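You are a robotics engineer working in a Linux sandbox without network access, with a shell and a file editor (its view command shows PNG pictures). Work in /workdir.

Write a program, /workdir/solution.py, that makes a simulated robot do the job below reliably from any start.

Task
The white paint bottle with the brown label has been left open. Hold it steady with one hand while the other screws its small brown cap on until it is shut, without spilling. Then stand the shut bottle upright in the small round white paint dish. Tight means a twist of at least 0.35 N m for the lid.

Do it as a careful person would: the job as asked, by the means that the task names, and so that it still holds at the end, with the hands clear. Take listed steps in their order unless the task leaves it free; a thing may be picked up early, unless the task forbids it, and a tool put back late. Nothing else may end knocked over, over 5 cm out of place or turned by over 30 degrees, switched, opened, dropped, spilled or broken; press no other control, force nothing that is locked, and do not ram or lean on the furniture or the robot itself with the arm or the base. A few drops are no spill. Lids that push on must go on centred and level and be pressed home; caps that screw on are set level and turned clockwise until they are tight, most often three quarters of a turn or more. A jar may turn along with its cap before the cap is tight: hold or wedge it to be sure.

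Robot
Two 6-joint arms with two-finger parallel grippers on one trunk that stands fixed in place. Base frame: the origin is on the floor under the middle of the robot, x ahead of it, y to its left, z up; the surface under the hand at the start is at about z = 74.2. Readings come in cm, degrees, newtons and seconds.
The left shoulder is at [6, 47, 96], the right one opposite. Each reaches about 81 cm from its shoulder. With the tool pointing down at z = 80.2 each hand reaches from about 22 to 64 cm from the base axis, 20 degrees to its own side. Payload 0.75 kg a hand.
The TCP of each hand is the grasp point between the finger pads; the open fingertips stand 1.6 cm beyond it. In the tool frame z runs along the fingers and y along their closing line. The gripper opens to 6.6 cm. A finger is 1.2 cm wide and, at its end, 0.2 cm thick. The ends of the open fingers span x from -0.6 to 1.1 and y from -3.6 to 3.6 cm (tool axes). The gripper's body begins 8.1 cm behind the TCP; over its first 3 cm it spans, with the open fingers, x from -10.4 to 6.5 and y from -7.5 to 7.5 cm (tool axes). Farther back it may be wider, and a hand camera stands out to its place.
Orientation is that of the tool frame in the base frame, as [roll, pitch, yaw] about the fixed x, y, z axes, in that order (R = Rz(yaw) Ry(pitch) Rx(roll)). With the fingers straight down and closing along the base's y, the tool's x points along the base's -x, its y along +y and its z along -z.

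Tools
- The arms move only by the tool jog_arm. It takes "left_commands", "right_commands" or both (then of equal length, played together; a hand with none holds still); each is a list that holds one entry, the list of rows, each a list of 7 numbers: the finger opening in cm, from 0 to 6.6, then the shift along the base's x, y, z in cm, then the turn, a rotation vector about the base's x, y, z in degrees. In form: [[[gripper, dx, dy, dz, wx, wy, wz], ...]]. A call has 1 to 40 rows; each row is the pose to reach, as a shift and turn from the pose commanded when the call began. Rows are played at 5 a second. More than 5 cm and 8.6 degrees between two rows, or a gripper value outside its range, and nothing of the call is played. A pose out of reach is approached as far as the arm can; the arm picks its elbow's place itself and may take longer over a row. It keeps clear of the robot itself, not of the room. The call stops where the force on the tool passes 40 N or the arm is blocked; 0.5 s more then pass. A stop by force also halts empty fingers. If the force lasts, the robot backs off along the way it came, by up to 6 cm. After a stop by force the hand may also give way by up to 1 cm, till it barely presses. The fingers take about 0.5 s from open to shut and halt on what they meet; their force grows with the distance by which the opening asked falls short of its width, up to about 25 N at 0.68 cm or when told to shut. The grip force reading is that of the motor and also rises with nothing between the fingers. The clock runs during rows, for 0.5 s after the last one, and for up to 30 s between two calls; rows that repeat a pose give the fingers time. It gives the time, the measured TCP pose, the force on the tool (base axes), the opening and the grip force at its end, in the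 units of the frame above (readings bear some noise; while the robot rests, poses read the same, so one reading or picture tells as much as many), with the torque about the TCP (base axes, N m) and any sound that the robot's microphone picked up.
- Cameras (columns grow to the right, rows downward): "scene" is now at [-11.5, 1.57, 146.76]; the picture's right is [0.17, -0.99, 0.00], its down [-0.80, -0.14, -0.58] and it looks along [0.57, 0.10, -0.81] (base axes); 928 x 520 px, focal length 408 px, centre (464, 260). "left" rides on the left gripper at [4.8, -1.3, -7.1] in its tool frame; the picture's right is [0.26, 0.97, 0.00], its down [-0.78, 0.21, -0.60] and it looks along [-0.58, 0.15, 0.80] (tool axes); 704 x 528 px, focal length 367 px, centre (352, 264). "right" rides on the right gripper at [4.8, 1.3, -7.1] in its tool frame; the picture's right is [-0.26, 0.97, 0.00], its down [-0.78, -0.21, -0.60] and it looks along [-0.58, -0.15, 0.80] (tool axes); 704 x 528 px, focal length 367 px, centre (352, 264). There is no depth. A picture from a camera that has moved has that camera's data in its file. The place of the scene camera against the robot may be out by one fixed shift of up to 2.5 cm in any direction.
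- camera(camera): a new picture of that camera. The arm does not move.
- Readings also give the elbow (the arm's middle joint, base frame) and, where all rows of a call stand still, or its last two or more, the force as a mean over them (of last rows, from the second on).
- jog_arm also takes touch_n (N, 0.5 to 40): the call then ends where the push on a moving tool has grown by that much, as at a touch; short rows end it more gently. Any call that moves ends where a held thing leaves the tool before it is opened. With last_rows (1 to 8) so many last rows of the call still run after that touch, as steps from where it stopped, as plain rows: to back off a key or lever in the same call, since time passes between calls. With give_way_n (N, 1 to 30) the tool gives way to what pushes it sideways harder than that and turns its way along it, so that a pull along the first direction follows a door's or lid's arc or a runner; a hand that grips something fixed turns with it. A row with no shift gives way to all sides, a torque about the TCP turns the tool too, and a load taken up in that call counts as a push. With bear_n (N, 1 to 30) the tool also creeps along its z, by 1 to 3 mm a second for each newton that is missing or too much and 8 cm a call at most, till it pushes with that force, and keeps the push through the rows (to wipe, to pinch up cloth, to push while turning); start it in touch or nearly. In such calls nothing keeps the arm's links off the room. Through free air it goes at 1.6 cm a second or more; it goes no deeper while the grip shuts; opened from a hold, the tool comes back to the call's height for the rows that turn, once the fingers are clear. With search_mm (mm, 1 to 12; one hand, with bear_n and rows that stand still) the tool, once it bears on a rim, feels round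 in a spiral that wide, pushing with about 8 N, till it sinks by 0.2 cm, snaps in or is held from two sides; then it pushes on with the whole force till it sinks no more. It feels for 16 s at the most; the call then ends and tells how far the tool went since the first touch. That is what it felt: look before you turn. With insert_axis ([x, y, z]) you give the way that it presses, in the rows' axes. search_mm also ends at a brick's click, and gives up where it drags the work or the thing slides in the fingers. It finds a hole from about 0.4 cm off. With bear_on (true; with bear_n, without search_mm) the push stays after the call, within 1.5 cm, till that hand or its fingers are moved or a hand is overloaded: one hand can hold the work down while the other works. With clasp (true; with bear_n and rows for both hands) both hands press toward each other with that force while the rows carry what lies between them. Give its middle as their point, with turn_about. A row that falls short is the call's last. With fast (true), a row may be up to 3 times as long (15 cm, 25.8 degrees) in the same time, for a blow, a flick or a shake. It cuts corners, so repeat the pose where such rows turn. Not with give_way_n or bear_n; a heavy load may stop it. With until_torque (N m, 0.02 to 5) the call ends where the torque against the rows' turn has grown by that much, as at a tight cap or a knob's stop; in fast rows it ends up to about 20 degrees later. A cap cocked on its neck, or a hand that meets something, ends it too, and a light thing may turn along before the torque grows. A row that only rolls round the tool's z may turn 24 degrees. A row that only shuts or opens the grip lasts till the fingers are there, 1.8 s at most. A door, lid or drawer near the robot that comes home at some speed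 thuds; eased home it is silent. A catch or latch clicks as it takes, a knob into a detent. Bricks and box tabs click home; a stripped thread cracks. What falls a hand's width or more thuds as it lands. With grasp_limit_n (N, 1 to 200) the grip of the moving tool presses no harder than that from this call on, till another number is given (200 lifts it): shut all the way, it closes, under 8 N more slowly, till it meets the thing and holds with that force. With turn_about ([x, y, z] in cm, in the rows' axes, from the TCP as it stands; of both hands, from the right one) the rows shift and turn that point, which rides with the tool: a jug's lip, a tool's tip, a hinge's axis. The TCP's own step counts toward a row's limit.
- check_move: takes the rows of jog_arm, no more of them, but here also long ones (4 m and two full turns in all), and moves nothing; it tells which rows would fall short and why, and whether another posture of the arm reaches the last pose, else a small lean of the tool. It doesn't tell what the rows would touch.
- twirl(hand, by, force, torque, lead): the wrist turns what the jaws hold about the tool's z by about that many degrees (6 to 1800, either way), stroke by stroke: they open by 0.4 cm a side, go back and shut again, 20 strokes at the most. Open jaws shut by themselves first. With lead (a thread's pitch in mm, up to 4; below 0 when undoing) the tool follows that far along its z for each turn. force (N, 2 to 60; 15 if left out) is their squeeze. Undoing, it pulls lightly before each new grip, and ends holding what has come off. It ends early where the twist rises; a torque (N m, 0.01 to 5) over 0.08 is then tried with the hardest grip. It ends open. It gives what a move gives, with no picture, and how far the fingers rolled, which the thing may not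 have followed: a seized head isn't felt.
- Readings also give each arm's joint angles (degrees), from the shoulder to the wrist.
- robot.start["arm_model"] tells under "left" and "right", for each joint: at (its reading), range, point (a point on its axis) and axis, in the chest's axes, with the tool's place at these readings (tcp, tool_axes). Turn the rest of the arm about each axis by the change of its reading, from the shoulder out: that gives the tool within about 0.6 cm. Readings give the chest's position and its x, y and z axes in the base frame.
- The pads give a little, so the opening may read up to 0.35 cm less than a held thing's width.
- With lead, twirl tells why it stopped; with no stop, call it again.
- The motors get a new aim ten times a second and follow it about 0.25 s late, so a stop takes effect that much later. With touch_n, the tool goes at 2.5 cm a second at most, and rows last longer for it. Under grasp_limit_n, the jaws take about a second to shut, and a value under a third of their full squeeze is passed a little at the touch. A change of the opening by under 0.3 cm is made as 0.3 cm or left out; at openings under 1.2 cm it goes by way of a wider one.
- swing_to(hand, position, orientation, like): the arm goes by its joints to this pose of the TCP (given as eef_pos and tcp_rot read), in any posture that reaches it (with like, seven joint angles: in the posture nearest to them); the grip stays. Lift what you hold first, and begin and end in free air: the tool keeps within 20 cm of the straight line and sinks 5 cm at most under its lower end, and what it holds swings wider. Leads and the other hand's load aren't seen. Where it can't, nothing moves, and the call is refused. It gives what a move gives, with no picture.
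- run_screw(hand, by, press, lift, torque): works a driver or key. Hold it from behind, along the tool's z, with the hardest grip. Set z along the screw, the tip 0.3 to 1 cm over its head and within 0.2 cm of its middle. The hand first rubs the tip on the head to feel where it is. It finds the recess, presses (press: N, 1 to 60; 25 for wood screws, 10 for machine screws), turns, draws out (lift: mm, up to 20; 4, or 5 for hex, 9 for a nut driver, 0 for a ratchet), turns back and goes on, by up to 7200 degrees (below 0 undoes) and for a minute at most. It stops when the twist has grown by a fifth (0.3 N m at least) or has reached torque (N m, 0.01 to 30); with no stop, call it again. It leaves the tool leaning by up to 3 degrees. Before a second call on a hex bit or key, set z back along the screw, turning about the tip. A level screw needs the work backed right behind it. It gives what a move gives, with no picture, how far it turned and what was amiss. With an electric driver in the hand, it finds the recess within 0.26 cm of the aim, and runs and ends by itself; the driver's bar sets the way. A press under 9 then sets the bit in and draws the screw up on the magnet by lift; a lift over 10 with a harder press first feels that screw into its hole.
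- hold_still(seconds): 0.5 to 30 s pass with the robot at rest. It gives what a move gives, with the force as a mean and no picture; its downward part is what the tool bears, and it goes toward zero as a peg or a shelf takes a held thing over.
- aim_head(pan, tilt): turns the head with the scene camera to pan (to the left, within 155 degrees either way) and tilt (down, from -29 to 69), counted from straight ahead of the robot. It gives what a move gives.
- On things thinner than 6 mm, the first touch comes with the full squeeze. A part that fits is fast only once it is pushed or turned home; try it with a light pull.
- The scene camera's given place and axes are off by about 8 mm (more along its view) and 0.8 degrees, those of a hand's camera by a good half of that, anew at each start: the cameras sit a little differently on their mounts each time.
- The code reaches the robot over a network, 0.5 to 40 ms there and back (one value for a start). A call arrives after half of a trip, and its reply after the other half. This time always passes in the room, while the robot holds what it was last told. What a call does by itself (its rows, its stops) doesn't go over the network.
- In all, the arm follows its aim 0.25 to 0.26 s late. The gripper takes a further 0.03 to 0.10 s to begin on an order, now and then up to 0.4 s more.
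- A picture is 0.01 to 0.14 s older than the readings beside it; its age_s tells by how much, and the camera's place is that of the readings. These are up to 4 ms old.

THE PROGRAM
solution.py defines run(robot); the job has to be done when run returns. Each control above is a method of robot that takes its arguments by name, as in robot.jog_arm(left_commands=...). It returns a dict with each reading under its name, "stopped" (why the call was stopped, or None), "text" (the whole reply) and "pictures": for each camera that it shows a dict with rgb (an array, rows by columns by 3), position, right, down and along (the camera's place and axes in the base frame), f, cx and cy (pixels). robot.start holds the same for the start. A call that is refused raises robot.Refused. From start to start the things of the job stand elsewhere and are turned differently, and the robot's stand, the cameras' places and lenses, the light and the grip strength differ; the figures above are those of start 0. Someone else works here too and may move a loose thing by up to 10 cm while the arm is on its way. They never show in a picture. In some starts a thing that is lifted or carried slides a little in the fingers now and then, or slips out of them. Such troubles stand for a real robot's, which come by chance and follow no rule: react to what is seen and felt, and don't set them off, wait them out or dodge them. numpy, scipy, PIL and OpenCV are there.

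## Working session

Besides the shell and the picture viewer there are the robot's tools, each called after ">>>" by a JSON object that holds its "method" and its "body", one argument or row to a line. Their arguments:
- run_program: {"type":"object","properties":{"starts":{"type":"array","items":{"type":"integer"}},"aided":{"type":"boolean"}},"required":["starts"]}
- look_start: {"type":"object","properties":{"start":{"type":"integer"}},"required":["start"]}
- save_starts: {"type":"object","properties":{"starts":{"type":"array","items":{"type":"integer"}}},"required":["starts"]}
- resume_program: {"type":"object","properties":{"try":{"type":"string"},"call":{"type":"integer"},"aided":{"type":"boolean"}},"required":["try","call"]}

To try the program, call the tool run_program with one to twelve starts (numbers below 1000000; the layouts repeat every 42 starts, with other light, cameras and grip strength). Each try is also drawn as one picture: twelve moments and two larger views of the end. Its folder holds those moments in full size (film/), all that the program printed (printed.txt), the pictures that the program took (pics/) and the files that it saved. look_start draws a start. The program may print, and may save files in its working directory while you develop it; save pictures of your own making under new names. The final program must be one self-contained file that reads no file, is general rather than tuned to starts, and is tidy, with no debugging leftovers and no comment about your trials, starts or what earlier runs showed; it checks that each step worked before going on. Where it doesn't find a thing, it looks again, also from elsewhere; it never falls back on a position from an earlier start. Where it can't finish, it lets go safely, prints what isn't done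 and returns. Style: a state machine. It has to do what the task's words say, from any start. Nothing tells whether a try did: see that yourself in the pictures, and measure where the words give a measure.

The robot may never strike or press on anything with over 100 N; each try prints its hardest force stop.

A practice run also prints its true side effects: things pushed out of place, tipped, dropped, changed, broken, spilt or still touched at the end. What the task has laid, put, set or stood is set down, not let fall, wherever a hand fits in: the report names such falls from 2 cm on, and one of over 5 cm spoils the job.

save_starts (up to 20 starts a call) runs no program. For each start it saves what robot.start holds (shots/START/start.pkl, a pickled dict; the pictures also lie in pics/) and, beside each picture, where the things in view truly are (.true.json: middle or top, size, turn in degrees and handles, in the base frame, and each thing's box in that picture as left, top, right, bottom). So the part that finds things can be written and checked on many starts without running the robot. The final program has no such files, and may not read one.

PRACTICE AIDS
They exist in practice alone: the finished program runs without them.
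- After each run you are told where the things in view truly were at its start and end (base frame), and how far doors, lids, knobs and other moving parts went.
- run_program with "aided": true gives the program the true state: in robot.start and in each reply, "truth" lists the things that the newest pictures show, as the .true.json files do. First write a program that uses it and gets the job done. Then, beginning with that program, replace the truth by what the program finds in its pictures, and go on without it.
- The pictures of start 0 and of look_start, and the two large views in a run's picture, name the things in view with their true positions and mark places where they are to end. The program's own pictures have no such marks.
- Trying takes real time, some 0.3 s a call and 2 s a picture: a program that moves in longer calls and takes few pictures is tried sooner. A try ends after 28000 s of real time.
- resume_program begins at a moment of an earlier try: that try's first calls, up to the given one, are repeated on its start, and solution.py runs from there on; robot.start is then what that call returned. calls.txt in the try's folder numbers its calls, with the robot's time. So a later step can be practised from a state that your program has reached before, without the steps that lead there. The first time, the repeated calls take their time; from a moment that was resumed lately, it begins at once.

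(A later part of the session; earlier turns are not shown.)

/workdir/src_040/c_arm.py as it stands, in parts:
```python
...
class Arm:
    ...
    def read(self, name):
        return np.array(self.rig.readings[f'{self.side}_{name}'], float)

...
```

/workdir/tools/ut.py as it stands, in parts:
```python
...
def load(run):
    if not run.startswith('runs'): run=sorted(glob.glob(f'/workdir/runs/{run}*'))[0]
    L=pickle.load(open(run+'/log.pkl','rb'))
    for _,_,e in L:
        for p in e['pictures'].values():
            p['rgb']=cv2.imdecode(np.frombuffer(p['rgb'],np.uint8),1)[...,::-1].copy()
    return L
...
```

```bash
cd /workdir && cat tools/mont.py; cat dev/log.py; ls dev; python - <<'E'
import cv2, numpy as np
d='runs/045_start316/pics/'
names=['212_right','213_left','215_right','252_right','253_left','255_right','258_right','292_right','293_left','295_right','308_scene','310_left']
ims=[]
for n in names:
    im=cv2.resize(cv2.imread(d+n+'.png'),(480,360)); cv2.putText(im,n,(5,20),0,.7,(0,255,255),2); ims.append(im)
cv2.imwrite('/tmp/m.png',np.vstack([np.hstack(ims[i:i+4]) for i in range(0,12,4)]))
E
```

```text
import cv2,sys,numpy as np
def mont(paths,cols,out,scale=1.0,labels=None):
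    ims=[cv2.imread(p) if isinstance(p,str) else p for p in paths]
    h=max(i.shape[0] for i in ims); w=max(i.shape[1] for i in ims)
    rows=(len(ims)+cols-1)//cols
    M=np.zeros((rows*h,cols*w,3),np.uint8)
    for k,im in enumerate(ims):
        im=im.copy()
        lab=labels[k] if labels else (paths[k] if isinstance(paths[k],str) else str(k))
        cv2.putText(im,lab[-40:],(4,16),0,0.55,(0,255,255),1)
        M[(k//cols)*h:(k//cols)*h+im.shape[0],(k%cols)*w:(k%cols)*w+im.shape[1]]=im
    if scale!=1: M=cv2.resize(M,None,fx=scale,fy=scale,interpolation=cv2.INTER_AREA)
    cv2.imwrite(out,M)
if __name__=='__main__':
    mont(sys.argv[4:],int(sys.argv[1]),sys.argv[3],float(sys.argv[2]))


# ---- development wrapper
import pickle, warnings
warnings.filterwarnings('ignore')
np.set_printoptions(precision=2, suppress=True, linewidth=200)
class Logged:
    def __init__(s, robot):
        s.r = robot; s.start = robot.start; s.Refused = robot.Refused; s.log = []; s.truth = {}; s.notes = []
        s.note('start', {}, robot.start)
    def note(s, name, kw, rep):
        for t in rep.get('truth', []) or []:
            if isinstance(t, dict): s.truth[t['name']] = t
        e = {k: v for k, v in rep.items() if k != 'pictures'}
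        e['pictures'] = {c: dict(p) for c, p in (rep.get('pictures') or {}).items()}
        s.log.append((name, kw, e))
    def __getattr__(s, name):
        def f(**kw):
            rep = getattr(s.r, name)(**kw); s.note(name, kw, rep); return rep
        return f
    def save(s):
        for _, _, e in s.log:
            for p in e['pictures'].values():
                if not isinstance(p['rgb'], bytes): p['rgb'] = cv2.imencode('.jpg', p['rgb'][..., ::-1], [cv2.IMWRITE_JPEG_QUALITY, 98, cv2.IMWRITE_JPEG_SAMPLING_FACTOR, cv2.IMWRITE_JPEG_SAMPLING_FACTOR_444])[1].tobytes()
        pickle.dump(s.log, open('log.pkl', 'wb')); pickle.dump(s.notes, open('notes.pkl', 'wb'))
LOG = None
def NOTE(*a): LOG.notes.append(('note', len(LOG.log) - 1, a))
_follow = Arm.follow
def _logged_follow(self, path, learn=True):
    q0 = self.joints(); lo, hi = self.rising.copy(), self.falling.copy()
    _follow(self, path, learn)
    LOG.notes.append(('follow', len(LOG.log) - 1, self.side, q0, np.array(path), self.joints(), lo, hi, learn, self.forward(self.joints())[0] - self.forward(path[-1])[0]))
Arm.follow = _logged_follow
_locate = locate
def _T():
    return {k: np.array(LOG.truth[n]['centre']) - [0, 0, h] for k, n, h in (('bottle', 'sepia wash bottle', 8.4), ('neck', 'sepia wash bottle', 8.4), ('cap', 'lid', .8), ('dish', 'paint dish', 1.15)) if n in LOG.truth}
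_vinit = View.__init__
def _view_init(self, picture, origin, axes):
    _vinit(self, picture, origin, axes); self.index = len(LOG.log) - 1
View.__init__ = _view_init
def locate(view, model, near, spread, *a, **k):
    fit = _locate(view, model, near, spread, *a, **k)
    LOG.notes.append(('locate', view.index, model.name, view.origin.copy(), view.axes.copy(), np.array(near), spread, a, k, None if fit is None else tuple(fit), _T().get(model.name), np.packbits(view.clear > .5)))
    return fit
_look = HandCamera.look
def _logged_look(self, level=False):
    v = _look(self, level)
    LOG.notes.append(('look', v.index, self.arm.side, level, np.r_[self.arm.joint_errors, turn_of(self.arm.skew)], self.offset - self.given[0], turn_of(self.axes @ self.given[1].T), self.arm.joints(), self.arm.pose(), self.merit))
    return v
HandCamera.look = _logged_look

def _wrap(name):
    f = getattr(Job, name)
    def g(self, *a, **k):
        LOG.notes.append(('state', len(LOG.log) - 1, name, self.rig.readings['clock']))
        r = f(self, *a, **k)
        if name == 'work_spot': LOG.notes.append(('spot', len(LOG.log) - 1, r, self.bottle, self.lift_for(self.bottle, r)))
        return r
    g.__name__ = name; setattr(Job, name, g)
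for _n in ('survey', 'bring_bottle', 'fetch_cap', 'set_cap', 'hold_bottle', 'screw_cap', 'stand_in_dish', 'finish', 'let_go', 'work_spot'): _wrap(_n)
def _after(cls, name, note):
    f = getattr(cls, name)
    def g(self, *a, **k):
        r = f(self, *a, **k); note(self, r, *a); return r
    g.__name__ = name; setattr(cls, name, g)
_after(Job, 'cap_against_neck', lambda j, r: NOTE('offset', r + BOTTLE_HEIGHT * UP, r + BOTTLE_HEIGHT * UP, 'tilt', turn_of(j.left.pose()[1] @ j.held.axes)[:2], j.held.count, 0))
_after(Job, 'bottle_against_dish', lambda j, r, near: NOTE('dish solved', r))
_after(Job, 'cap_height', lambda j, r, v: NOTE('cap height', r, None))
_after(Job, 'hover', lambda j, r, *a: NOTE('slide', j.mark, j.slide))
_after(Arm, 'roll_by', lambda a, r, angle: angle in (6, 20) and NOTE('twist', round(a.joints()[5] * a.roll_axis[2]), abs(a.read('torque')[2]), a.rig.left.read('torque')))
_run = run
def run(robot):
    global LOG
    LOG = Logged(robot)
    try:
        _run(LOG)
    finally:
        LOG.save()
arm0.py
e1.py
e2.py
e3.py
e4.py
e5.py
e6.py
e7.py
e8.py
e9.py
fake.py
lib0.py
log.py
```

View /tmp/m.png

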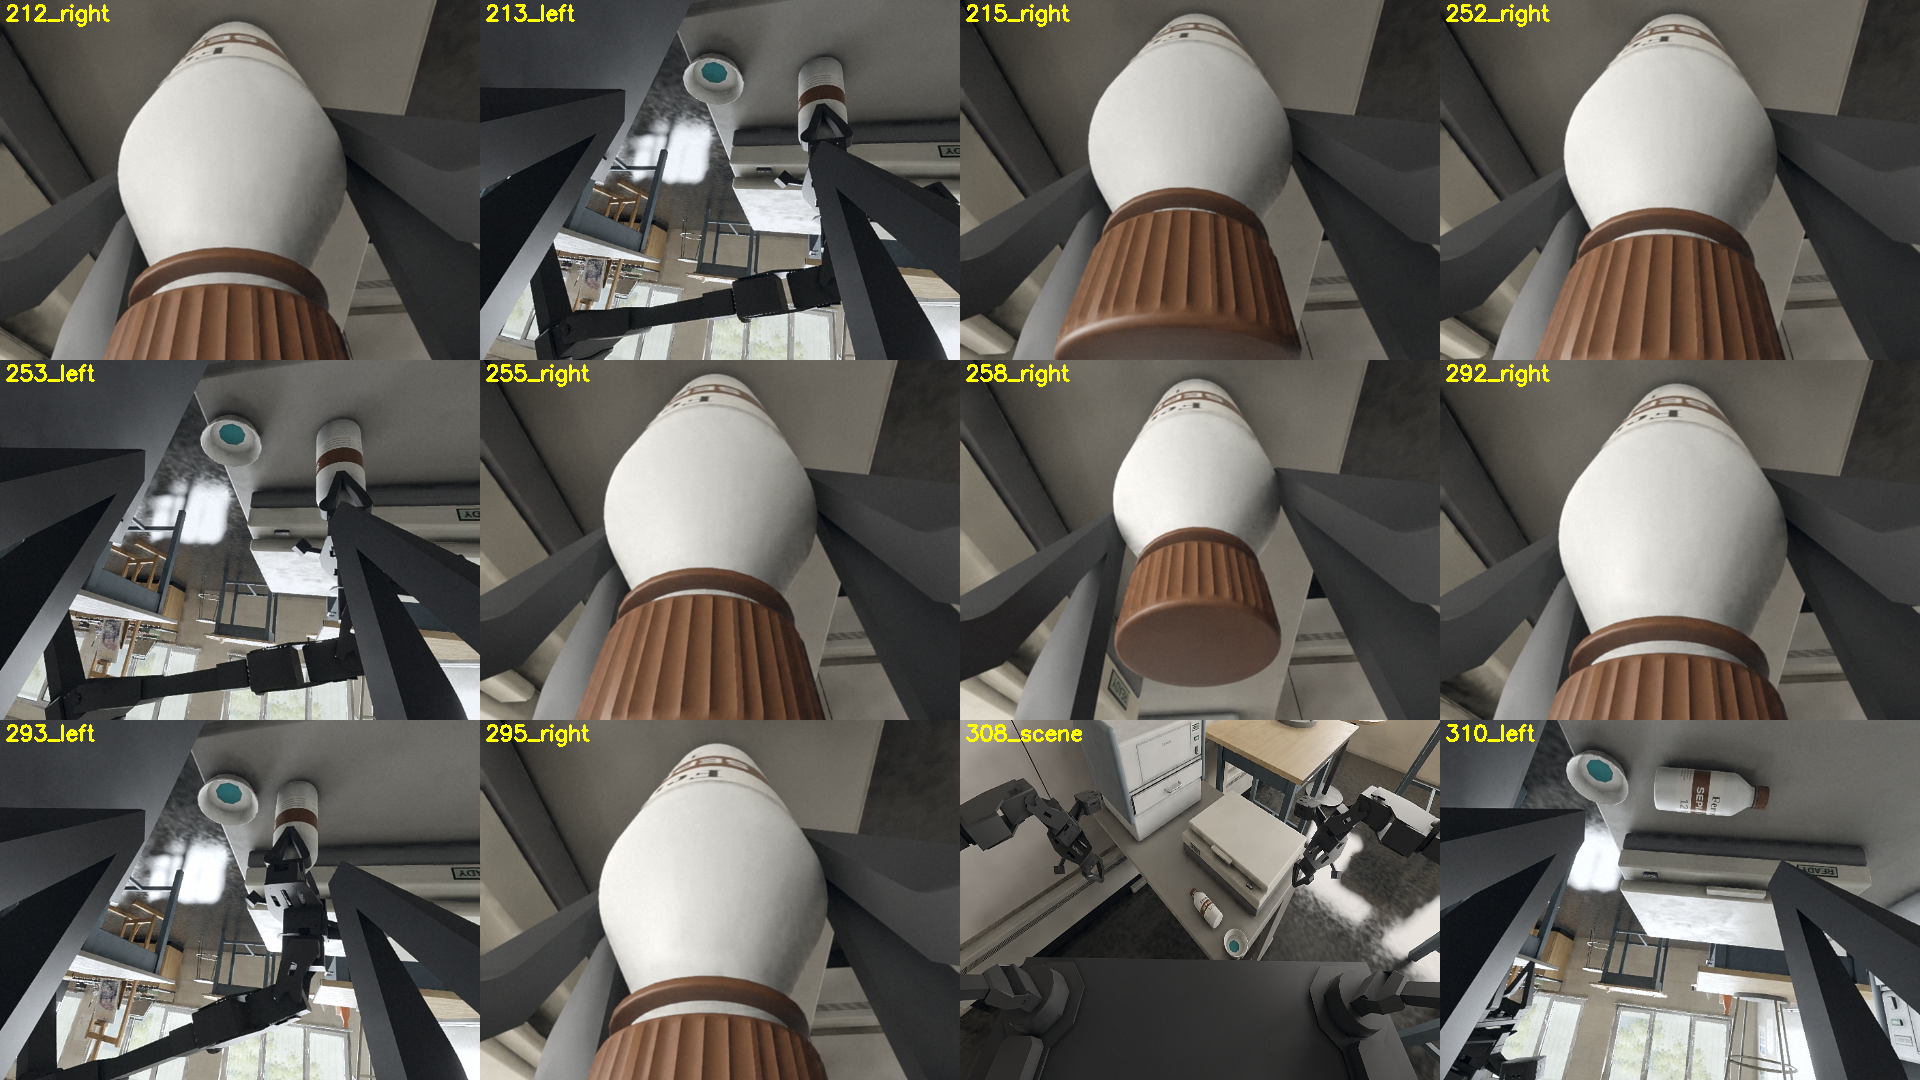

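```bash
cd /workdir && mkdir -p keep && cp solution.py keep/final_045.py && cp -r src keep/src_045 && cat > dev/probe.py <<'E'
import numpy as np
def show(r):
    print({k: r[k] for k in r if k.startswith('right_') or k in ('clock', 'stopped')})
    print(r.get('text', '')[-600:])
    for t in r.get('truth', []) or []:
        if 'bottle' in t['name'] or 'lid' == t['name'] or 'dish' in t['name']: print('   ', t)
def run(robot):
    show(robot.start)
    for c in ('left', 'right', 'scene'):
        show(robot.camera(camera=c))
    robot.hold_still(seconds=2)
    for c in ('left', 'right'):
        show(robot.camera(camera=c))
E
cp dev/probe.py solution.py
```

```text
(no output)
```

>>> {"method": "resume_program", "body": {
  "try": "045_start316",
  "call": 262,
  "aided": true
}}

```text
start 316: the program ran to its end; ended at 477 s after 6 calls; force stops 0; side effects: wash bottle tipped; wash bottle was dropped, not set down; picture: runs/046_start316/film.png
truly, at the start (base frame, cm): sepia wash bottle middle [45.4, 1.1, 82.6], turned 23.0 degrees; paint dish middle [26.9, -15.8, 75.4], turned 129.0 degrees; flatbed scanner scan button middle [44.0, -22.8, 83.5], slid to -0.0 (shut 0.0, open 0.2); lid middle [58.0, 12.8, 75.0], turned -45.0 degrees; scanner lid middle [71.4, -24.6, 85.0], turned to -0.0 degrees (shut 0.0, open 80.0)
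truly, at the end (base frame, cm): sepia wash bottle middle [40.1, -3.1, 77.3], turned -48.0 degrees; paint dish middle [26.9, -15.8, 75.4], turned 129.0 degrees; flatbed scanner scan button middle [44.0, -22.8, 83.5], slid to -0.0 (shut 0.0, open 0.2); lid middle [46.0, 2.2, 77.3], turned -48.0 degrees; scanner lid middle [71.4, -24.6, 85.0], turned to -0.0 degrees (shut 0.0, open 80.0)
truly, parts that move: flatbed scanner scan button slides from 0 (shut) to 2 (open) mm: -0 at the start, -0 to -0 on the way, -0 at the end; scanner lid turns from 0 (shut) to 80 (open) degrees: -0 at the start, -0 to -0 on the way, -0 at the end
.2, 6.2, 16.8], 'yaw': -48.0, 'tilt': 90, 'foot_top_z': [73.1, 81.5]}
    {'name': 'paint dish', 'centre': [26.9, -15.8, 75.4], 'size': [10.0, 9.8, 2.3], 'yaw': 129.0, 'tilt': 0, 'foot_top_z': [74.2, 76.5]}
    {'name': 'lid', 'centre': [46.0, 2.2, 77.3], 'size': [3.4, 3.4, 1.6], 'yaw': -48.0, 'tilt': 90, 'foot_top_z': [74.9, 79.7]}
{'stopped': None}
taken
    {'name': 'sepia wash bottle', 'centre': [40.1, -3.1, 77.3], 'size': [6.2, 6.2, 16.8], 'yaw': -48.0, 'tilt': 90, 'foot_top_z': [73.1, 81.5]}
    {'name': 'paint dish', 'centre': [26.9, -15.8, 75.4], 'size': [10.0, 9.8, 2.3], 'yaw': 129.0, 'tilt': 0, 'foot_top_z': [74.2, 76.5]}
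    {'name': 'lid', 'centre': [46.0, 2.2, 77.3], 'size': [3.4, 3.4, 1.6], 'yaw': -48.0, 'tilt': 90, 'foot_top_z': [74.9, 79.7]}
{'stopped': None}
taken
    {'name': 'sepia wash bottle', 'centre': [40.1, -3.1, 77.3], 'size': [6.2, 6.2, 16.8], 'yaw': -48.0, 'tilt': 90, 'foot_top_z': [73.1, 81.5]}
    {'name': 'paint dish', 'centre': [26.9, -15.8, 75.4], 'size': [10.0, 9.8, 2.3], 'yaw': 129.0, 'tilt': 0, 'foot_top_z': [74.2, 76.5]}
    {'name': 'lid', 'centre': [46.0, 2.2, 77.3], 'size': [3.4, 3.4, 1.6], 'yaw': -48.0, 'tilt': 90, 'foot_top_z': [74.9, 79.7]}
{'stopped': None}
taken
    {'name': 'sepia wash bottle', 'centre': [40.1, -3.1, 77.3], 'size': [6.2, 6.2, 16.8], 'yaw': -48.0, 'tilt': 90, 'foot_top_z': [73.1, 81.5]}
    {'name': 'paint dish', 'centre': [26.9, -15.8, 75.4], 'size': [10.0, 9.8, 2.3], 'yaw': 129.0, 'tilt': 0, 'foot_top_z': [74.2, 76.5]}
    {'name': 'lid', 'centre': [46.0, 2.2, 77.3], 'size': [3.4, 3.4, 1.6], 'yaw': -48.0, 'tilt': 90, 'foot_top_z': [74.9, 79.7]}
{'stopped': None}
taken
    {'name': 'sepia wash bottle', 'centre': [40.1, -3.1, 77.3], 'size': [6.2, 6.2, 16.8], 'yaw': -48.0, 'tilt': 90, 'foot_top_z': [73.1, 81.5]}
    {'name': 'paint dish', 'centre': [26.9, -15.8, 75.4], 'size': [10.0, 9.8, 2.3], 'yaw': 129.0, 'tilt': 0, 'foot_top_z': [74.2, 76.5]}
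    {'name': 'lid', 'centre': [46.0, 2.2, 77.3], 'size': [3.4, 3.4, 1.6], 'yaw': -48.0, 'tilt': 90, 'foot_top_z': [74.9, 79.7]}
{'stopped': None}
taken
    {'name': 'sepia wash bottle', 'centre': [40.1, -3.1, 77.3], 'size': [6.2, 6.2, 16.8], 'yaw': -48.0, 'tilt': 90, 'foot_top_z': [73.1, 81.5]}
    {'name': 'paint dish', 'centre': [26.9, -15.8, 75.4], 'size': [10.0, 9.8, 2.3], 'yaw': 129.0, 'tilt': 0, 'foot_top_z': [74.2, 76.5]}
    {'name': 'lid', 'centre': [46.0, 2.2, 77.3], 'size': [3.4, 3.4, 1.6], 'yaw': -48.0, 'tilt': 90, 'foot_top_z': [74.9, 79.7]}
```

```bash
cd /workdir && head -c 3500 runs/046_start316/printed.txt; ls runs/046_start316/pics; cp keep/final_045.py solution.py
```

```text
{'stopped': 'stopped in row 10 (right hand): the held thing left the tool; the commanded pose is now the measured one', 'clock': 474.2, 'right_eef_pos': [31.22, -11.85, 88.61], 'right_tcp_rot': [179.4, 3.1, -126.4], 'right_force': [-5.1, -6.4, -1.7], 'right_torque': [0.2, -0.34, -0.01], 'right_finger_gap': 0.0, 'right_grip_force': 22.3, 'right_joint angles': [54.1, 19.3, 0.0, 98.0, 0.7, 59.5, 0.1], 'right_elbow': [15.1, -34.4, 122.3]}
.4, 126.5]
right_eef_pos: [31.22, -11.85, 88.61]
right_tcp_rot: [179.4, 3.1, -126.4]
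right_force: [-5.1, -6.4, -1.7]
right_torque: [0.2, -0.34, -0.01]
right_finger_gap: 0.0
right_grip_force: 22.3
right_joint angles: [54.1, 19.3, 0.0, 98.0, 0.7, 59.5, 0.1]
right_elbow: [15.1, -34.4, 122.3]
right joints allow a turn about the tool's z of: [170.0, -170.0]
chest position: [-0.0, -0.01, 95.99]
chest axes: [[1.0, 0.0, 0.0], [0.0, 1.0, 0.0], [0.0, 0.0, 1.0]]
head pan, tilt: [0.0, 51.9]
heard: thud
stopped in row 10 (right hand): the held thing left the tool; the commanded pose is now the measured one
    {'name': 'sepia wash bottle', 'centre': [40.1, -3.1, 77.3], 'size': [6.2, 6.2, 16.8], 'yaw': -48.0, 'tilt': 90, 'foot_top_z': [73.1, 81.5]}
    {'name': 'paint dish', 'centre': [26.9, -15.8, 75.4], 'size': [10.0, 9.8, 2.3], 'yaw': 129.0, 'tilt': 0, 'foot_top_z': [74.2, 76.5]}
    {'name': 'lid', 'centre': [46.0, 2.2, 77.3], 'size': [3.4, 3.4, 1.6], 'yaw': -48.0, 'tilt': 90, 'foot_top_z': [74.9, 79.7]}
{'stopped': None}
taken
    {'name': 'sepia wash bottle', 'centre': [40.1, -3.1, 77.3], 'size': [6.2, 6.2, 16.8], 'yaw': -48.0, 'tilt': 90, 'foot_top_z': [73.1, 81.5]}
    {'name': 'paint dish', 'centre': [26.9, -15.8, 75.4], 'size': [10.0, 9.8, 2.3], 'yaw': 129.0, 'tilt': 0, 'foot_top_z': [74.2, 76.5]}
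    {'name': 'lid', 'centre': [46.0, 2.2, 77.3], 'size': [3.4, 3.4, 1.6], 'yaw': -48.0, 'tilt': 90, 'foot_top_z': [74.9, 79.7]}
{'stopped': None}
taken
    {'name': 'sepia wash bottle', 'centre': [40.1, -3.1, 77.3], 'size': [6.2, 6.2, 16.8], 'yaw': -48.0, 'tilt': 90, 'foot_top_z': [73.1, 81.5]}
    {'name': 'paint dish', 'centre': [26.9, -15.8, 75.4], 'size': [10.0, 9.8, 2.3], 'yaw': 129.0, 'tilt': 0, 'foot_top_z': [74.2, 76.5]}
    {'name': 'lid', 'centre': [46.0, 2.2, 77.3], 'size': [3.4, 3.4, 1.6], 'yaw': -48.0, 'tilt': 90, 'foot_top_z': [74.9, 79.7]}
{'stopped': None}
taken
    {'name': 'sepia wash bottle', 'centre': [40.1, -3.1, 77.3], 'size': [6.2, 6.2, 16.8], 'yaw': -48.0, 'tilt': 90, 'foot_top_z': [73.1, 81.5]}
    {'name': 'paint dish', 'centre': [26.9, -15.8, 75.4], 'size': [10.0, 9.8, 2.3], 'yaw': 129.0, 'tilt': 0, 'foot_top_z': [74.2, 76.5]}
    {'name': 'lid', 'centre': [46.0, 2.2, 77.3], 'size': [3.4, 3.4, 1.6], 'yaw': -48.0, 'tilt': 90, 'foot_top_z': [74.9, 79.7]}
{'stopped': None}
taken
    {'name': 'sepia wash bottle', 'centre': [40.1, -3.1, 77.3], 'size': [6.2, 6.2, 16.8], 'yaw': -48.0, 'tilt': 90, 'foot_top_z': [73.1, 81.5]}
    {'name': 'paint dish', 'centre': [26.9, -15.8, 75.4], 'size': [10.0, 9.8, 2.3], 'yaw': 129.0, 'tilt': 0, 'foot_top_z': [74.2, 76.5]}
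    {'name': 'lid', 'centre': [46.0, 2.2, 77.3], 'size': [3.4, 3.4, 1.6], 'yaw': -48.0, 'tilt': 90, 'foot_top_z': [74.9, 79.7]}
{'stopped': None}
taken
    {'name': 'sepia wash bottle', 'centre': [40.1, -3.1, 77.3], 'size': [6.2, 6.2, 16.8], 'yaw': -48.0, 'tilt': 90, 'foot_top_z': [73.1, 81.5]}
    {'name': 'paint dish', 'centre': [26.9, -15.8, 75.4], 'size': [10.0, 9.8, 2.3], 'yaw': 129.0, 'tilt': 0, 'foot_top_z': [74.2, 76.5]}
    {'name': '301_left.json
301_left.png
302_right.json
302_right.png
303_scene.json
303_scene.png
305_left.json
305_left.png
306_right.json
306_right.png
```

```bash
cd /workdir && cat > tools/x1.py <<'E'
import pickle, glob, numpy as np, sys
from scipy.spatial.transform import Rotation as R
np.set_printoptions(precision=2, suppress=True, linewidth=200)
for d in sorted(glob.glob('runs/0[34]*_start*')):
    try: txt=open(d+'/printed.txt').read()
    except: continue
    if 'lost their hold' not in txt: continue
    try: log=pickle.load(open(d+'/log.pkl','rb'))
    except Exception as e: print(d,'no log'); continue
    print('==',d,[l for l in txt.splitlines() if 'lost' in l or 'slides' in l])
    prev=None
    for i,(n,kw,e) in enumerate(log):
        if n=='jog_arm':
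            side='left' if 'left_commands' in kw else 'right'
            rows=np.array(kw[side+'_commands'][0])
            if prev is not None and rows[-1,0]==0 and prev[side+'_finger_gap']<6.3 and (e[side+'_finger_gap']<prev[side+'_finger_gap']-.5 or e['stopped']) and rows[0,0]==0:
                ax=R.from_euler('xyz',e[side+'_tcp_rot'],degrees=True).as_matrix()
                print(i,side,len(rows),'rows',round(e['clock']-prev['clock'],1),'s; shift',rows[-1,1:4],'in tool',ax.T@rows[-1,1:4],'went',np.array(e[side+'_eef_pos'])-prev[side+'_eef_pos'],'gap',prev[side+'_finger_gap'],'->',e[side+'_finger_gap'],e['stopped'],'thud' in e['text'])
                for t in (e.get('truth') or []):
                    if 'bottle' in t['name']: print('     ',t['centre'],t['tilt'],'tcp',e[side+'_eef_pos'])
        if 'left_finger_gap' in e: prev=e
E
python tools/x1.py
```

```text
== runs/033_start39 ['stand_in_dish: the right fingers have lost their hold']
158 right 10 rows 2.7 s; shift [-3.   -1.37 -0.1 ] in tool [2.93 1.52 0.08] went [-2.86 -1.33  1.15] gap 3.18 -> 0.0 stopped in row 9 (right hand): the held thing left the tool; the commanded pose is now the measured one False
      [36.8, -7.3, 82.6] 0 tcp [36.2, -7.46, 93.28]
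== runs/034_start109 ['bring_bottle: the right fingers have lost their hold', 'stand_in_dish: the bottle slides in the fingers']
18 right 6 rows 1.9 s; shift [0.12 0.04 1.94] in tool [-0.12 -0.16 -1.94] went [0.18 0.14 1.85] gap 2.77 -> 0.0 stopped in row 6 (right hand): the held thing left the tool; the commanded pose is now the measured one False
      [39.0, -17.6, 82.6] 0 tcp [39.2, -18.14, 93.32]
== runs/034_start163 ['stand_in_dish: the right fingers have lost their hold']
152 right 10 rows 2.5 s; shift [-0.07 -0.12  2.31] in tool [ 0.28 -0.1  -2.29] went [0.13 0.05 3.  ] gap 3.19 -> 0.0 stopped in row 8 (right hand): the held thing left the tool; the commanded pose is now the measured one False
      [36.7, -6.3, 82.6] 0 tcp [37.47, -7.43, 95.07]
== runs/035_start205 ['stand_in_dish: the right fingers have lost their hold']
152 right 10 rows 3.1 s; shift [-3.15 -0.61 -0.07] in tool [2.4  2.14 0.11] went [-3.11 -0.61  0.76] gap 3.25 -> 0.0 stopped in row 10 (right hand): the held thing left the tool; the commanded pose is now the measured one False
      [36.1, -6.2, 82.6] 0 tcp [37.32, -7.64, 92.94]
== runs/036_start211 ['stand_in_dish: the right fingers have lost their hold']
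142 right 14 rows 3.6 s; shift [-4.32 -3.73 -0.43] in tool [5.58 1.28 0.11] went [-4.15 -3.57  0.68] gap 3.24 -> 0.0 stopped in row 13 (right hand): the held thing left the tool; the commanded pose is now the measured one True
      [44.3, -3.5, 77.3] 90 tcp [34.45, -9.34, 94.98]
== runs/036_start215 ['stand_in_dish: the right fingers have lost their hold']
150 right 6 rows 2.0 s; shift [0.11 0.06 1.32] in tool [-0.12 -0.12 -1.31] went [ 0.1  -0.01  1.17] gap 3.16 -> 0.0 stopped in row 5 (right hand): the held thing left the tool; the commanded pose is now the measured one True
      [39.0, -0.9, 77.3] 90 tcp [29.66, -9.39, 96.11]
== runs/041_start239 ['stand_in_dish: the right fingers have lost their hold']
155 right 13 rows 3.3 s; shift [0.13 0.1  4.33] in tool [-0.26 -0.21 -4.32] went [0.14 0.48 5.16] gap 5.77 -> 3.28 None False
      [32.0, -8.2, 82.6] 1 tcp [32.59, -7.76, 89.71]
== runs/042_start250 ['stand_in_dish: the right fingers have lost their hold']
167 right 13 rows 3.6 s; shift [0.07 0.11 4.39] in tool [-0.43  0.05 -4.37] went [0.14 0.32 5.27] gap 5.9 -> 2.63 stopped in row 12 (right hand): the held thing left the tool; the commanded pose is now the measured one False
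      [34.7, -1.5, 82.7] 2 tcp [33.74, -1.87, 90.07]
runs/045_start313 no log
runs/045_start314 no log
runs/045_start316 no log
runs/045_start321 no log
```

```bash
cd /workdir && python - <<'E'
import cv2, numpy as np, glob, os
for s in (313,314,321):
    fs=sorted(glob.glob(f'runs/045_start{s}/pics/*.png'))
    print(s,' '.join(os.path.basename(f)[:-4] for f in fs[-52:]))
E
cat tools/summ.py | head -60
```

```text
313 074_right 085_left 086_right 095_left 096_right 099_left 100_right 103_left 104_right 109_right 116_left 118_left 121_left 124_left 127_right 129_right 133_right 167_left 170_left 173_right 178_right 189_right 190_left 203_scene 206_left 208_scene 210_left 212_right 219_right 224_right 229_right 230_left 243_scene 246_left 248_scene 250_left 252_right 258_right 269_right 273_right 274_left 277_right 279_right 281_right 282_left 283_scene 285_right 286_left 287_scene 294_left 295_left 296_scene
314 041_right 043_right 055_left 058_left 060_left 067_left 071_right 074_left 075_left 076_right 085_left 086_right 098_left 099_right 101_left 102_right 105_left 106_right 111_right 118_left 121_left 123_left 127_left 129_right 135_right 141_right 175_left 179_left 181_right 184_right 189_right 190_left 202_scene 205_left 207_scene 209_left 211_right 213_right 223_right 229_right 230_left 232_right 234_right 236_right 237_left 238_scene 241_right 242_left 243_scene 250_left 251_left 252_scene
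321 052_left 055_left 057_left 064_left 068_right 071_left 072_left 073_right 085_left 086_right 097_left 098_right 101_left 102_right 104_left 105_right 110_right 117_left 119_left 122_left 125_left 128_right 130_right 133_right 166_left 170_left 173_right 180_right 192_right 193_left 195_right 207_scene 210_left 212_scene 214_left 216_right 218_right 225_right 232_right 233_left 235_right 237_right 238_left 241_right 243_right 257_scene 260_left 262_scene 264_left 265_left 266_left 267_scene
import pickle,json,glob,sys,os
import numpy as np
for s in range(46):
    if not os.path.exists(f'shots/{s}'): continue
    d=pickle.load(open(f'shots/{s}/start.pkl','rb'))
    th={}
    for c in ['scene','left','right']:
        for t in json.load(open(f'shots/{s}/pics/000_{c}.true.json'))['things']:
            th.setdefault(t['name'],t); th[t['name']].setdefault('cams',[]).append(c[0])
    print(s,'L',d['left_eef_pos'],'R',d['right_eef_pos'],'head',d['head pan, tilt'],'ch',d['chest position'])
    for n,t in th.items():
        print('    ',n,t['centre'],t.get('size'),t.get('yaw'),t.get('tilt'),t.get('foot_top_z'),''.join(t['cams']))
```

```bash
cd /workdir && cat > dev/probe.py <<'E'
import numpy as np
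def show(r, tag=''):
    t = {t['name']: t for t in r.get('truth', []) or []}
    b, d = t.get('sepia wash bottle'), t.get('paint dish')
    print(tag, r.get('clock'), r.get('right_eef_pos'), r.get('right_finger_gap'), r.get('right_grip_force'), r.get('right_force'), r['stopped'], b and (b['centre'], b['tilt'], b['yaw']), d and d['centre'])
def run(robot):
    r = robot.start; show(r)
    way = (np.array([26.9, -15.8]) - r['right_eef_pos'][:2])
    n = 12
    for k in range(n):
        r = robot.jog_arm(right_commands=[[[0, *(way / n), 0, 0, 0, 0]]]); show(r, k)
        if r['stopped']: break
    show(robot.camera(camera='left'))
E
cp dev/probe.py solution.py
```

```text
(no output)
```

>>> {"method": "resume_program", "body": {
  "try": "045_start316",
  "call": 260,
  "aided": true
}}

```text
start 316: the program ran to its end; ended at 475 s after 6 calls; force stops 0; side effects: wash bottle tipped; wash bottle was dropped, not set down; picture: runs/047_start316/film.png
truly, at the start (base frame, cm): sepia wash bottle middle [45.4, 1.1, 82.6], turned 23.0 degrees; paint dish middle [26.9, -15.8, 75.4], turned 129.0 degrees; flatbed scanner scan button middle [44.0, -22.8, 83.5], slid to -0.0 (shut 0.0, open 0.2); lid middle [58.0, 12.8, 75.0], turned -45.0 degrees; scanner lid middle [71.4, -24.6, 85.0], turned to -0.0 degrees (shut 0.0, open 80.0)
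truly, at the end (base frame, cm): sepia wash bottle middle [40.4, -2.6, 77.3], turned -47.0 degrees; paint dish middle [26.8, -15.9, 75.4], turned 129.0 degrees; flatbed scanner scan button middle [44.0, -22.8, 83.5], slid to -0.0 (shut 0.0, open 0.2); lid middle [46.2, 2.8, 77.3], turned -47.0 degrees; scanner lid middle [71.4, -24.6, 85.0], turned to -0.0 degrees (shut 0.0, open 80.0)
truly, parts that move: flatbed scanner scan button slides from 0 (shut) to 2 (open) mm: -0 at the start, -0 to -0 on the way, -0 at the end; scanner lid turns from 0 (shut) to 80 (open) degrees: -0 at the start, -0 to -0 on the way, -0 at the end
 471.2 [35.34, -8.27, 87.81] 5.81 27.6 [9.2, 10.5, -3.2] None ([35.5, -9.1, 85.7], 0, 9.0) [26.9, -15.8, 75.4]
0 471.9 [34.68, -8.86, 87.44] 5.81 27.7 [15.0, 16.3, -5.5] None ([34.9, -9.7, 85.3], 0, 9.0) [26.9, -15.8, 75.4]
1 472.6 [33.85, -9.5, 87.59] 5.81 27.6 [13.1, 15.5, -6.8] None ([34.1, -10.3, 85.5], 0, 9.0) [26.9, -15.8, 75.4]
2 473.4 [33.2, -10.12, 87.65] 5.81 27.4 [11.8, 15.6, -6.1] None ([33.4, -10.9, 85.6], 0, 9.0) [26.9, -15.8, 75.4]
3 474.1 [32.58, -10.72, 87.92] 5.92 0.2 [13.4, 15.3, -1.9] None ([32.9, -11.4, 84.6], 0, 9.0) [26.8, -15.9, 75.4]
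4 475.3 [32.04, -11.19, 88.23] 0.0 22.5 [-5.5, -6.2, -2.3] stopped in row 1 (right hand): the held thing left the tool; the commanded pose is now the measured one ([40.4, -2.6, 77.3], 90, -47.0) [26.8, -15.9, 75.4]
 None None None None None None ([40.4, -2.6, 77.3], 90, -47.0) [26.8, -15.9, 75.4]
```

```bash
cd /workdir && cat > dev/probe.py <<'E'
import numpy as np
def show(r, tag=''):
    t = {t['name']: t for t in r.get('truth', []) or []}
    b, d = t.get('sepia wash bottle'), t.get('paint dish')
    print(tag, r.get('clock'), r.get('right_eef_pos'), r.get('right_finger_gap'), r.get('right_grip_force'), r.get('right_force'), r['stopped'], b and (b['centre'], b['tilt'], b['yaw']), d and d['centre'])
def run(robot):
    r = robot.start; show(r)
    r = robot.jog_arm(right_commands=[[[0, 0, 0, 0, 0, 0, a] for a in (20, 40, 60, 78)]]); show(r, 'roll')
    way = (np.array([26.9, -15.8]) - r['right_eef_pos'][:2])
    n = 12
    for k in range(n):
        r = robot.jog_arm(right_commands=[[[0, *(way / n), 0, 0, 0, 0]]]); show(r, k)
        if r['stopped']: break
    show(robot.camera(camera='left')); show(robot.camera(camera='right'))
E
cp dev/probe.py solution.py
```

```text
(no output)
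```

>>> {"method": "resume_program", "body": {
  "try": "045_start316",
  "call": 260,
  "aided": true
}}

```text
start 316: the program ran to its end; ended at 482 s after 15 calls; force stops 0; side effects: paint dish broken; wash bottle is still touched; wash bottle/cap is still touched; picture: runs/048_start316/film.png
truly, at the start (base frame, cm): sepia wash bottle middle [45.4, 1.1, 82.6], turned 23.0 degrees; paint dish middle [26.9, -15.8, 75.4], turned 129.0 degrees; flatbed scanner scan button middle [44.0, -22.8, 83.5], slid to -0.0 (shut 0.0, open 0.2); lid middle [58.0, 12.8, 75.0], turned -45.0 degrees; scanner lid middle [71.4, -24.6, 85.0], turned to -0.0 degrees (shut 0.0, open 80.0)
truly, at the end (base frame, cm): sepia wash bottle middle [27.7, -16.8, 82.7], turned 61.0 degrees; paint dish middle [1390.0, -1360.6, -6001.2], turned 145.0 degrees; lid middle [27.9, -16.7, 90.6], turned 80.0 degrees; flatbed scanner scan button middle [44.0, -22.8, 83.5], slid to -0.0 (shut 0.0, open 0.2); scanner lid middle [71.4, -24.6, 85.0], turned to -0.0 degrees (shut 0.0, open 80.0)
truly, parts that move: flatbed scanner scan button slides from 0 (shut) to 2 (open) mm: -0 at the start, -0 to -0 on the way, -0 at the end; scanner lid turns from 0 (shut) to 80 (open) degrees: -0 at the start, -0 to -0 on the way, -0 at the end
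 471.2 [35.36, -8.26, 87.82] 5.81 27.6 [10.1, 11.8, -2.8] None ([35.6, -9.0, 85.2], 0, 9.0) [26.9, -15.8, 75.4]
roll 473.1 [35.53, -7.96, 90.09] 3.22 31.1 [3.4, 1.9, 2.6] stopped in row 4 (right hand): the held thing left the tool; the commanded pose is now the measured one ([36.1, -9.0, 82.6], 0, 64.0) [26.9, -15.8, 75.4]
0 473.8 [35.02, -8.42, 90.12] 3.19 30.7 [12.2, 14.9, 4.3] None ([35.6, -9.5, 82.6], 0, 63.0) [26.9, -15.8, 75.4]
1 474.5 [34.37, -9.12, 90.16] 3.16 30.9 [12.6, 13.5, 3.7] None ([35.0, -10.2, 82.6], 0, 63.0) [26.9, -15.8, 75.4]
2 475.2 [33.69, -9.71, 90.21] 3.13 30.5 [13.2, 14.2, 5.6] None ([34.2, -10.8, 82.6], 1, 63.0) [26.9, -15.8, 75.4]
3 476.0 [33.05, -10.37, 90.22] 3.11 30.6 [12.0, 13.0, 4.8] None ([33.6, -11.4, 82.6], 1, 62.0) [26.8, -15.9, 75.4]
4 476.7 [32.28, -11.09, 90.23] 3.06 31.4 [11.4, 12.2, 4.5] None ([32.8, -12.2, 82.6], 1, 62.0) [26.0, -16.5, 75.4]
5 477.4 [31.6, -11.69, 90.27] 3.04 30.4 [11.4, 12.3, 3.9] None ([32.1, -12.8, 82.7], 2, 61.0) [25.2, -17.1, 75.4]
6 478.1 [30.85, -12.29, 90.28] 3.03 30.5 [12.2, 13.8, 2.4] None ([31.4, -13.5, 82.7], 2, 61.0) [24.4, -17.7, 75.4]
7 478.9 [30.11, -13.04, 90.27] 3.03 31.2 [12.1, 12.6, 1.9] None ([30.6, -14.2, 82.7], 2, 61.0) [23.8, -18.2, 75.4]
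8 479.6 [29.45, -13.58, 90.25] 3.03 30.9 [12.3, 12.8, 3.0] None ([30.0, -14.7, 82.7], 2, 61.0) [20.6, -21.3, 66.3]
9 480.3 [28.62, -14.34, 90.28] 3.03 30.8 [10.3, 11.4, 2.4] None ([29.1, -15.5, 82.7], 2, 61.0) [1390.0, -1360.6, -6001.2]
10 481.0 [27.86, -15.02, 90.29] 3.02 31.0 [11.6, 11.2, 1.9] None ([28.4, -16.2, 82.7], 2, 61.0) [1390.0, -1360.6, -6001.2]
11 481.8 [27.18, -15.67, 90.3] 3.02 30.8 [10.3, 11.1, 1.3] None ([27.7, -16.8, 82.7], 2, 61.0) [1390.0, -1360.6, -6001.2]
 None None None None None None ([27.7, -16.8, 82.7], 2, 61.0) [1390.0, -1360.6, -6001.2]
 None None None None None None ([27.7, -16.8, 82.7], 2, 61.0) [1390.0, -1360.6, -6001.2]
```

```bash
cd /workdir && cp keep/final_045.py solution.py && cat runs/040_start232/printed.txt; python - <<'E'
import pickle, numpy as np, json, glob, os
log=pickle.load(open('runs/040_start232/log.pkl','rb'))
for i,(n,kw,e) in list(enumerate(log))[-32:]:
    print(i,n,list(kw)[:1],e.get('clock'),e.get('right_eef_pos'),e.get('right_finger_gap'),e.get('right_tcp_rot'))
print()
ds=[]
for s in range(42):
    th={}
    for c in ['scene','left','right']:
        for t in json.load(open(f'shots/{s}/pics/000_{c}.true.json'))['things']: th.setdefault(t['name'],t)
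    d=np.array(th['paint dish']['centre'][:2]); ds.append(round(float(np.linalg.norm(d-[6,-47])),1))
print(sorted(ds))
E
```

```text
143 jog_arm ['right_commands'] 261.7 [39.41, -4.16, 84.91] 6.6 [179.2, 2.7, -128.5]
144 jog_arm ['right_commands'] 265.7 [39.43, -4.13, 84.92] 5.79 [179.3, 2.8, -128.5]
145 camera ['camera'] None None None None
146 camera ['camera'] None None None None
147 jog_arm ['right_commands'] 267.6 [39.45, -4.08, 86.24] 5.79 [179.3, 3.2, -128.7]
148 camera ['camera'] None None None None
149 jog_arm ['right_commands'] 271.4 [34.6, -8.7, 86.33] 5.74 [179.2, 3.5, -127.7]
150 camera ['camera'] None None None None
151 jog_arm ['right_commands'] 274.1 [34.6, -8.68, 89.12] 5.74 [179.3, 3.0, -127.4]
152 camera ['camera'] None None None None
153 jog_arm ['right_commands'] 277.3 [31.02, -12.3, 89.01] 5.74 [179.2, 3.1, -126.5]
154 camera ['camera'] None None None None
155 jog_arm ['right_commands'] 280.8 [27.27, -16.02, 88.92] 5.74 [179.3, 3.4, -125.6]
156 camera ['camera'] None None None None
157 camera ['camera'] None None None None
158 camera ['camera'] None None None None
159 jog_arm ['right_commands'] 283.0 [27.23, -15.95, 89.31] 5.74 [179.1, 2.9, -125.2]
160 jog_arm ['right_commands'] 284.8 [26.75, -14.83, 89.94] 5.74 [179.4, 3.4, -123.7]
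161 jog_arm ['right_commands'] 286.7 [26.64, -14.84, 89.49] 5.74 [179.6, 2.8, -123.8]
162 camera ['camera'] None None None None
163 camera ['camera'] None None None None
164 camera ['camera'] None None None None
165 jog_arm ['right_commands'] 291.6 [26.83, -14.66, 86.61] 5.76 [179.5, 3.8, -123.5]
166 jog_arm ['right_commands'] 293.2 [26.83, -14.64, 86.58] 6.6 [179.5, 3.9, -123.4]
167 jog_arm ['right_commands'] 298.6 [26.68, -14.84, 91.5] 6.6 [179.4, 2.9, -123.5]
168 jog_arm ['right_commands'] 299.7 [26.68, -14.83, 91.52] 6.6 [179.4, 2.9, -123.5]
169 jog_arm ['right_commands'] 302.2 [26.68, -14.8, 100.04] 6.6 [179.4, 2.6, -123.2]
170 jog_arm ['right_commands'] 305.2 [27.84, -30.55, 106.29] 6.6 [179.0, 18.1, -145.5]
171 camera ['camera'] None None None None
172 camera ['camera'] None None None None
173 camera ['camera'] None None None None
174 jog_arm ['left_commands'] 309.8 [27.85, -30.54, 106.28] 6.6 [179.0, 18.1, -145.5]

[29.7, 34.5, 36.6, 36.8, 37.1, 37.6, 38.6, 38.9, 39.0, 39.1, 39.4, 39.7, 39.9, 40.7, 40.9, 41.1, 41.4, 41.8, 42.1, 43.1, 43.2, 43.4, 44.3, 44.5, 46.1, 46.5, 46.6, 46.6, 48.2, 48.4, 49.0, 50.1, 50.3, 51.9, 52.6, 53.1, 53.1, 54.3, 55.1, 55.9, 56.0, 58.6]
```

```bash
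cd /workdir && cat > dev/probe2.py <<'E'
import numpy as np
from scipy.spatial.transform import Rotation
def show(r, tag=''):
    t = {t['name']: t for t in r.get('truth', []) or []}
    b, d = t.get('sepia wash bottle'), t.get('paint dish')
    print(tag, r.get('clock'), r.get('right_eef_pos'), r.get('right_finger_gap'), r['stopped'], b and (b['centre'], b['tilt']), d and (d['centre'], d['tilt']))
    return b and np.array(b['centre'][:2])
def run(robot):
    r = robot.start; b = show(r); dish = np.array([26.9, -15.8])
    if ROLL:
        z = Rotation.from_euler('xyz', r['right_tcp_rot'], degrees=True).as_matrix()[:, 2]
        r = robot.jog_arm(right_commands=[[[0, 0, 0, 0, *(z * a)] for a in np.linspace(0, ROLL, 13)[1:]]]); b = show(r, 'roll')
    dist = np.linalg.norm(dish - b); n = int(dist / .6); rows = []; slack = 0
    for k in range(1, n + 1):
        is_slack = dist * (1 - k / n) < AT and slack < 5; slack += is_slack
        rows.append([6.35 if is_slack else 0, *((dish - b) * k / n), 0, 0, 0, 0])
    r = robot.jog_arm(right_commands=[rows + rows[-1:] * 2]); show(r, 'across')
    show(robot.hold_still(seconds=1))
E
(echo "ROLL, AT = 0, 6.5"; cat dev/probe2.py) > solution.py
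```

```text
(no output)
```

>>> {"method": "resume_program", "body": {
  "try": "040_start232",
  "call": 151,
  "aided": true
}}

```text
start 232: the program ran to its end; ended at 280 s after 2 calls; force stops 0; side effects: wash bottle tipped; wash bottle was dropped, not set down; picture: runs/049_start232/film.png
truly, at the start (base frame, cm): sepia wash bottle middle [45.4, 1.1, 82.6], turned 23.0 degrees; paint dish middle [26.9, -15.8, 75.4], turned 129.0 degrees; flatbed scanner scan button middle [44.0, -22.8, 83.5], slid to -0.0 (shut 0.0, open 0.2); scanner lid middle [71.3, -24.7, 85.0], turned to -0.0 degrees (shut 0.0, open 80.0); lid middle [58.0, 12.7, 75.0], turned -45.0 degrees
truly, at the end (base frame, cm): sepia wash bottle middle [40.8, -3.1, 77.3], turned -43.0 degrees; paint dish middle [26.7, -16.0, 75.4], turned 130.0 degrees; flatbed scanner scan button middle [44.0, -22.8, 83.5], slid to -0.0 (shut 0.0, open 0.2); lid middle [46.2, 2.7, 77.3], turned -43.0 degrees
truly, parts that move: flatbed scanner scan button slides from 0 (shut) to 2 (open) mm: -0 at the start, -0 to -0 on the way, -0 at the end; scanner lid turns from 0 (shut) to 80 (open) degrees: -0 at the start, -0 to -0 on the way, -0 at the end
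 274.1 [34.59, -8.7, 89.12] 5.74 None ([34.7, -9.6, 86.2], 0) ([26.9, -15.8, 75.4], 0)
across 278.2 [27.1, -14.7, 89.7] 0.0 None ([40.8, -3.1, 77.3], 90) ([26.7, -16.0, 75.4], 0)
 279.7 [27.09, -14.71, 89.71] 0.0 None ([40.8, -3.1, 77.3], 90) ([26.7, -16.0, 75.4], 0)
```

```bash
cd /workdir && (echo "ROLL, AT = -80, 6.5"; cat dev/probe2.py) > solution.py
```

```text
(no output)
```

>>> {"method": "resume_program", "body": {
  "try": "040_start232",
  "call": 151,
  "aided": true
}}

```text
start 232: the program ran to its end; ended at 283 s after 3 calls; force stops 0; side effects: wash bottle is still touched; picture: runs/050_start232/film.png
truly, at the start (base frame, cm): sepia wash bottle middle [45.4, 1.1, 82.6], turned 23.0 degrees; paint dish middle [26.9, -15.8, 75.4], turned 129.0 degrees; flatbed scanner scan button middle [44.0, -22.8, 83.5], slid to -0.0 (shut 0.0, open 0.2); scanner lid middle [71.3, -24.7, 85.0], turned to -0.0 degrees (shut 0.0, open 80.0); lid middle [58.0, 12.7, 75.0], turned -45.0 degrees
truly, at the end (base frame, cm): sepia wash bottle middle [27.8, -15.6, 84.3], turned 91.0 degrees; paint dish middle [26.9, -15.8, 75.4], turned 129.0 degrees; lid middle [26.1, -16.4, 92.1], turned 112.0 degrees
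truly, parts that move: flatbed scanner scan button slides from 0 (shut) to 2 (open) mm: -0 at the start, -0 to -0 on the way, -0 at the end; scanner lid turns from 0 (shut) to 80 (open) degrees: -0 at the start, -0 to -0 on the way, -0 at the end
 274.1 [34.59, -8.7, 89.12] 5.74 None ([34.7, -9.6, 86.2], 0) ([26.9, -15.8, 75.4], 0)
roll 277.0 [34.57, -8.57, 90.2] 5.74 None ([35.1, -9.4, 87.2], 2) ([26.9, -15.8, 75.4], 0)
across 281.8 [26.66, -14.95, 89.6] 5.54 None ([27.8, -15.6, 84.4], 14) ([26.9, -15.8, 75.4], 0)
 283.3 [26.64, -14.97, 89.6] 5.54 None ([27.8, -15.6, 84.3], 14) ([26.9, -15.8, 75.4], 0)
```

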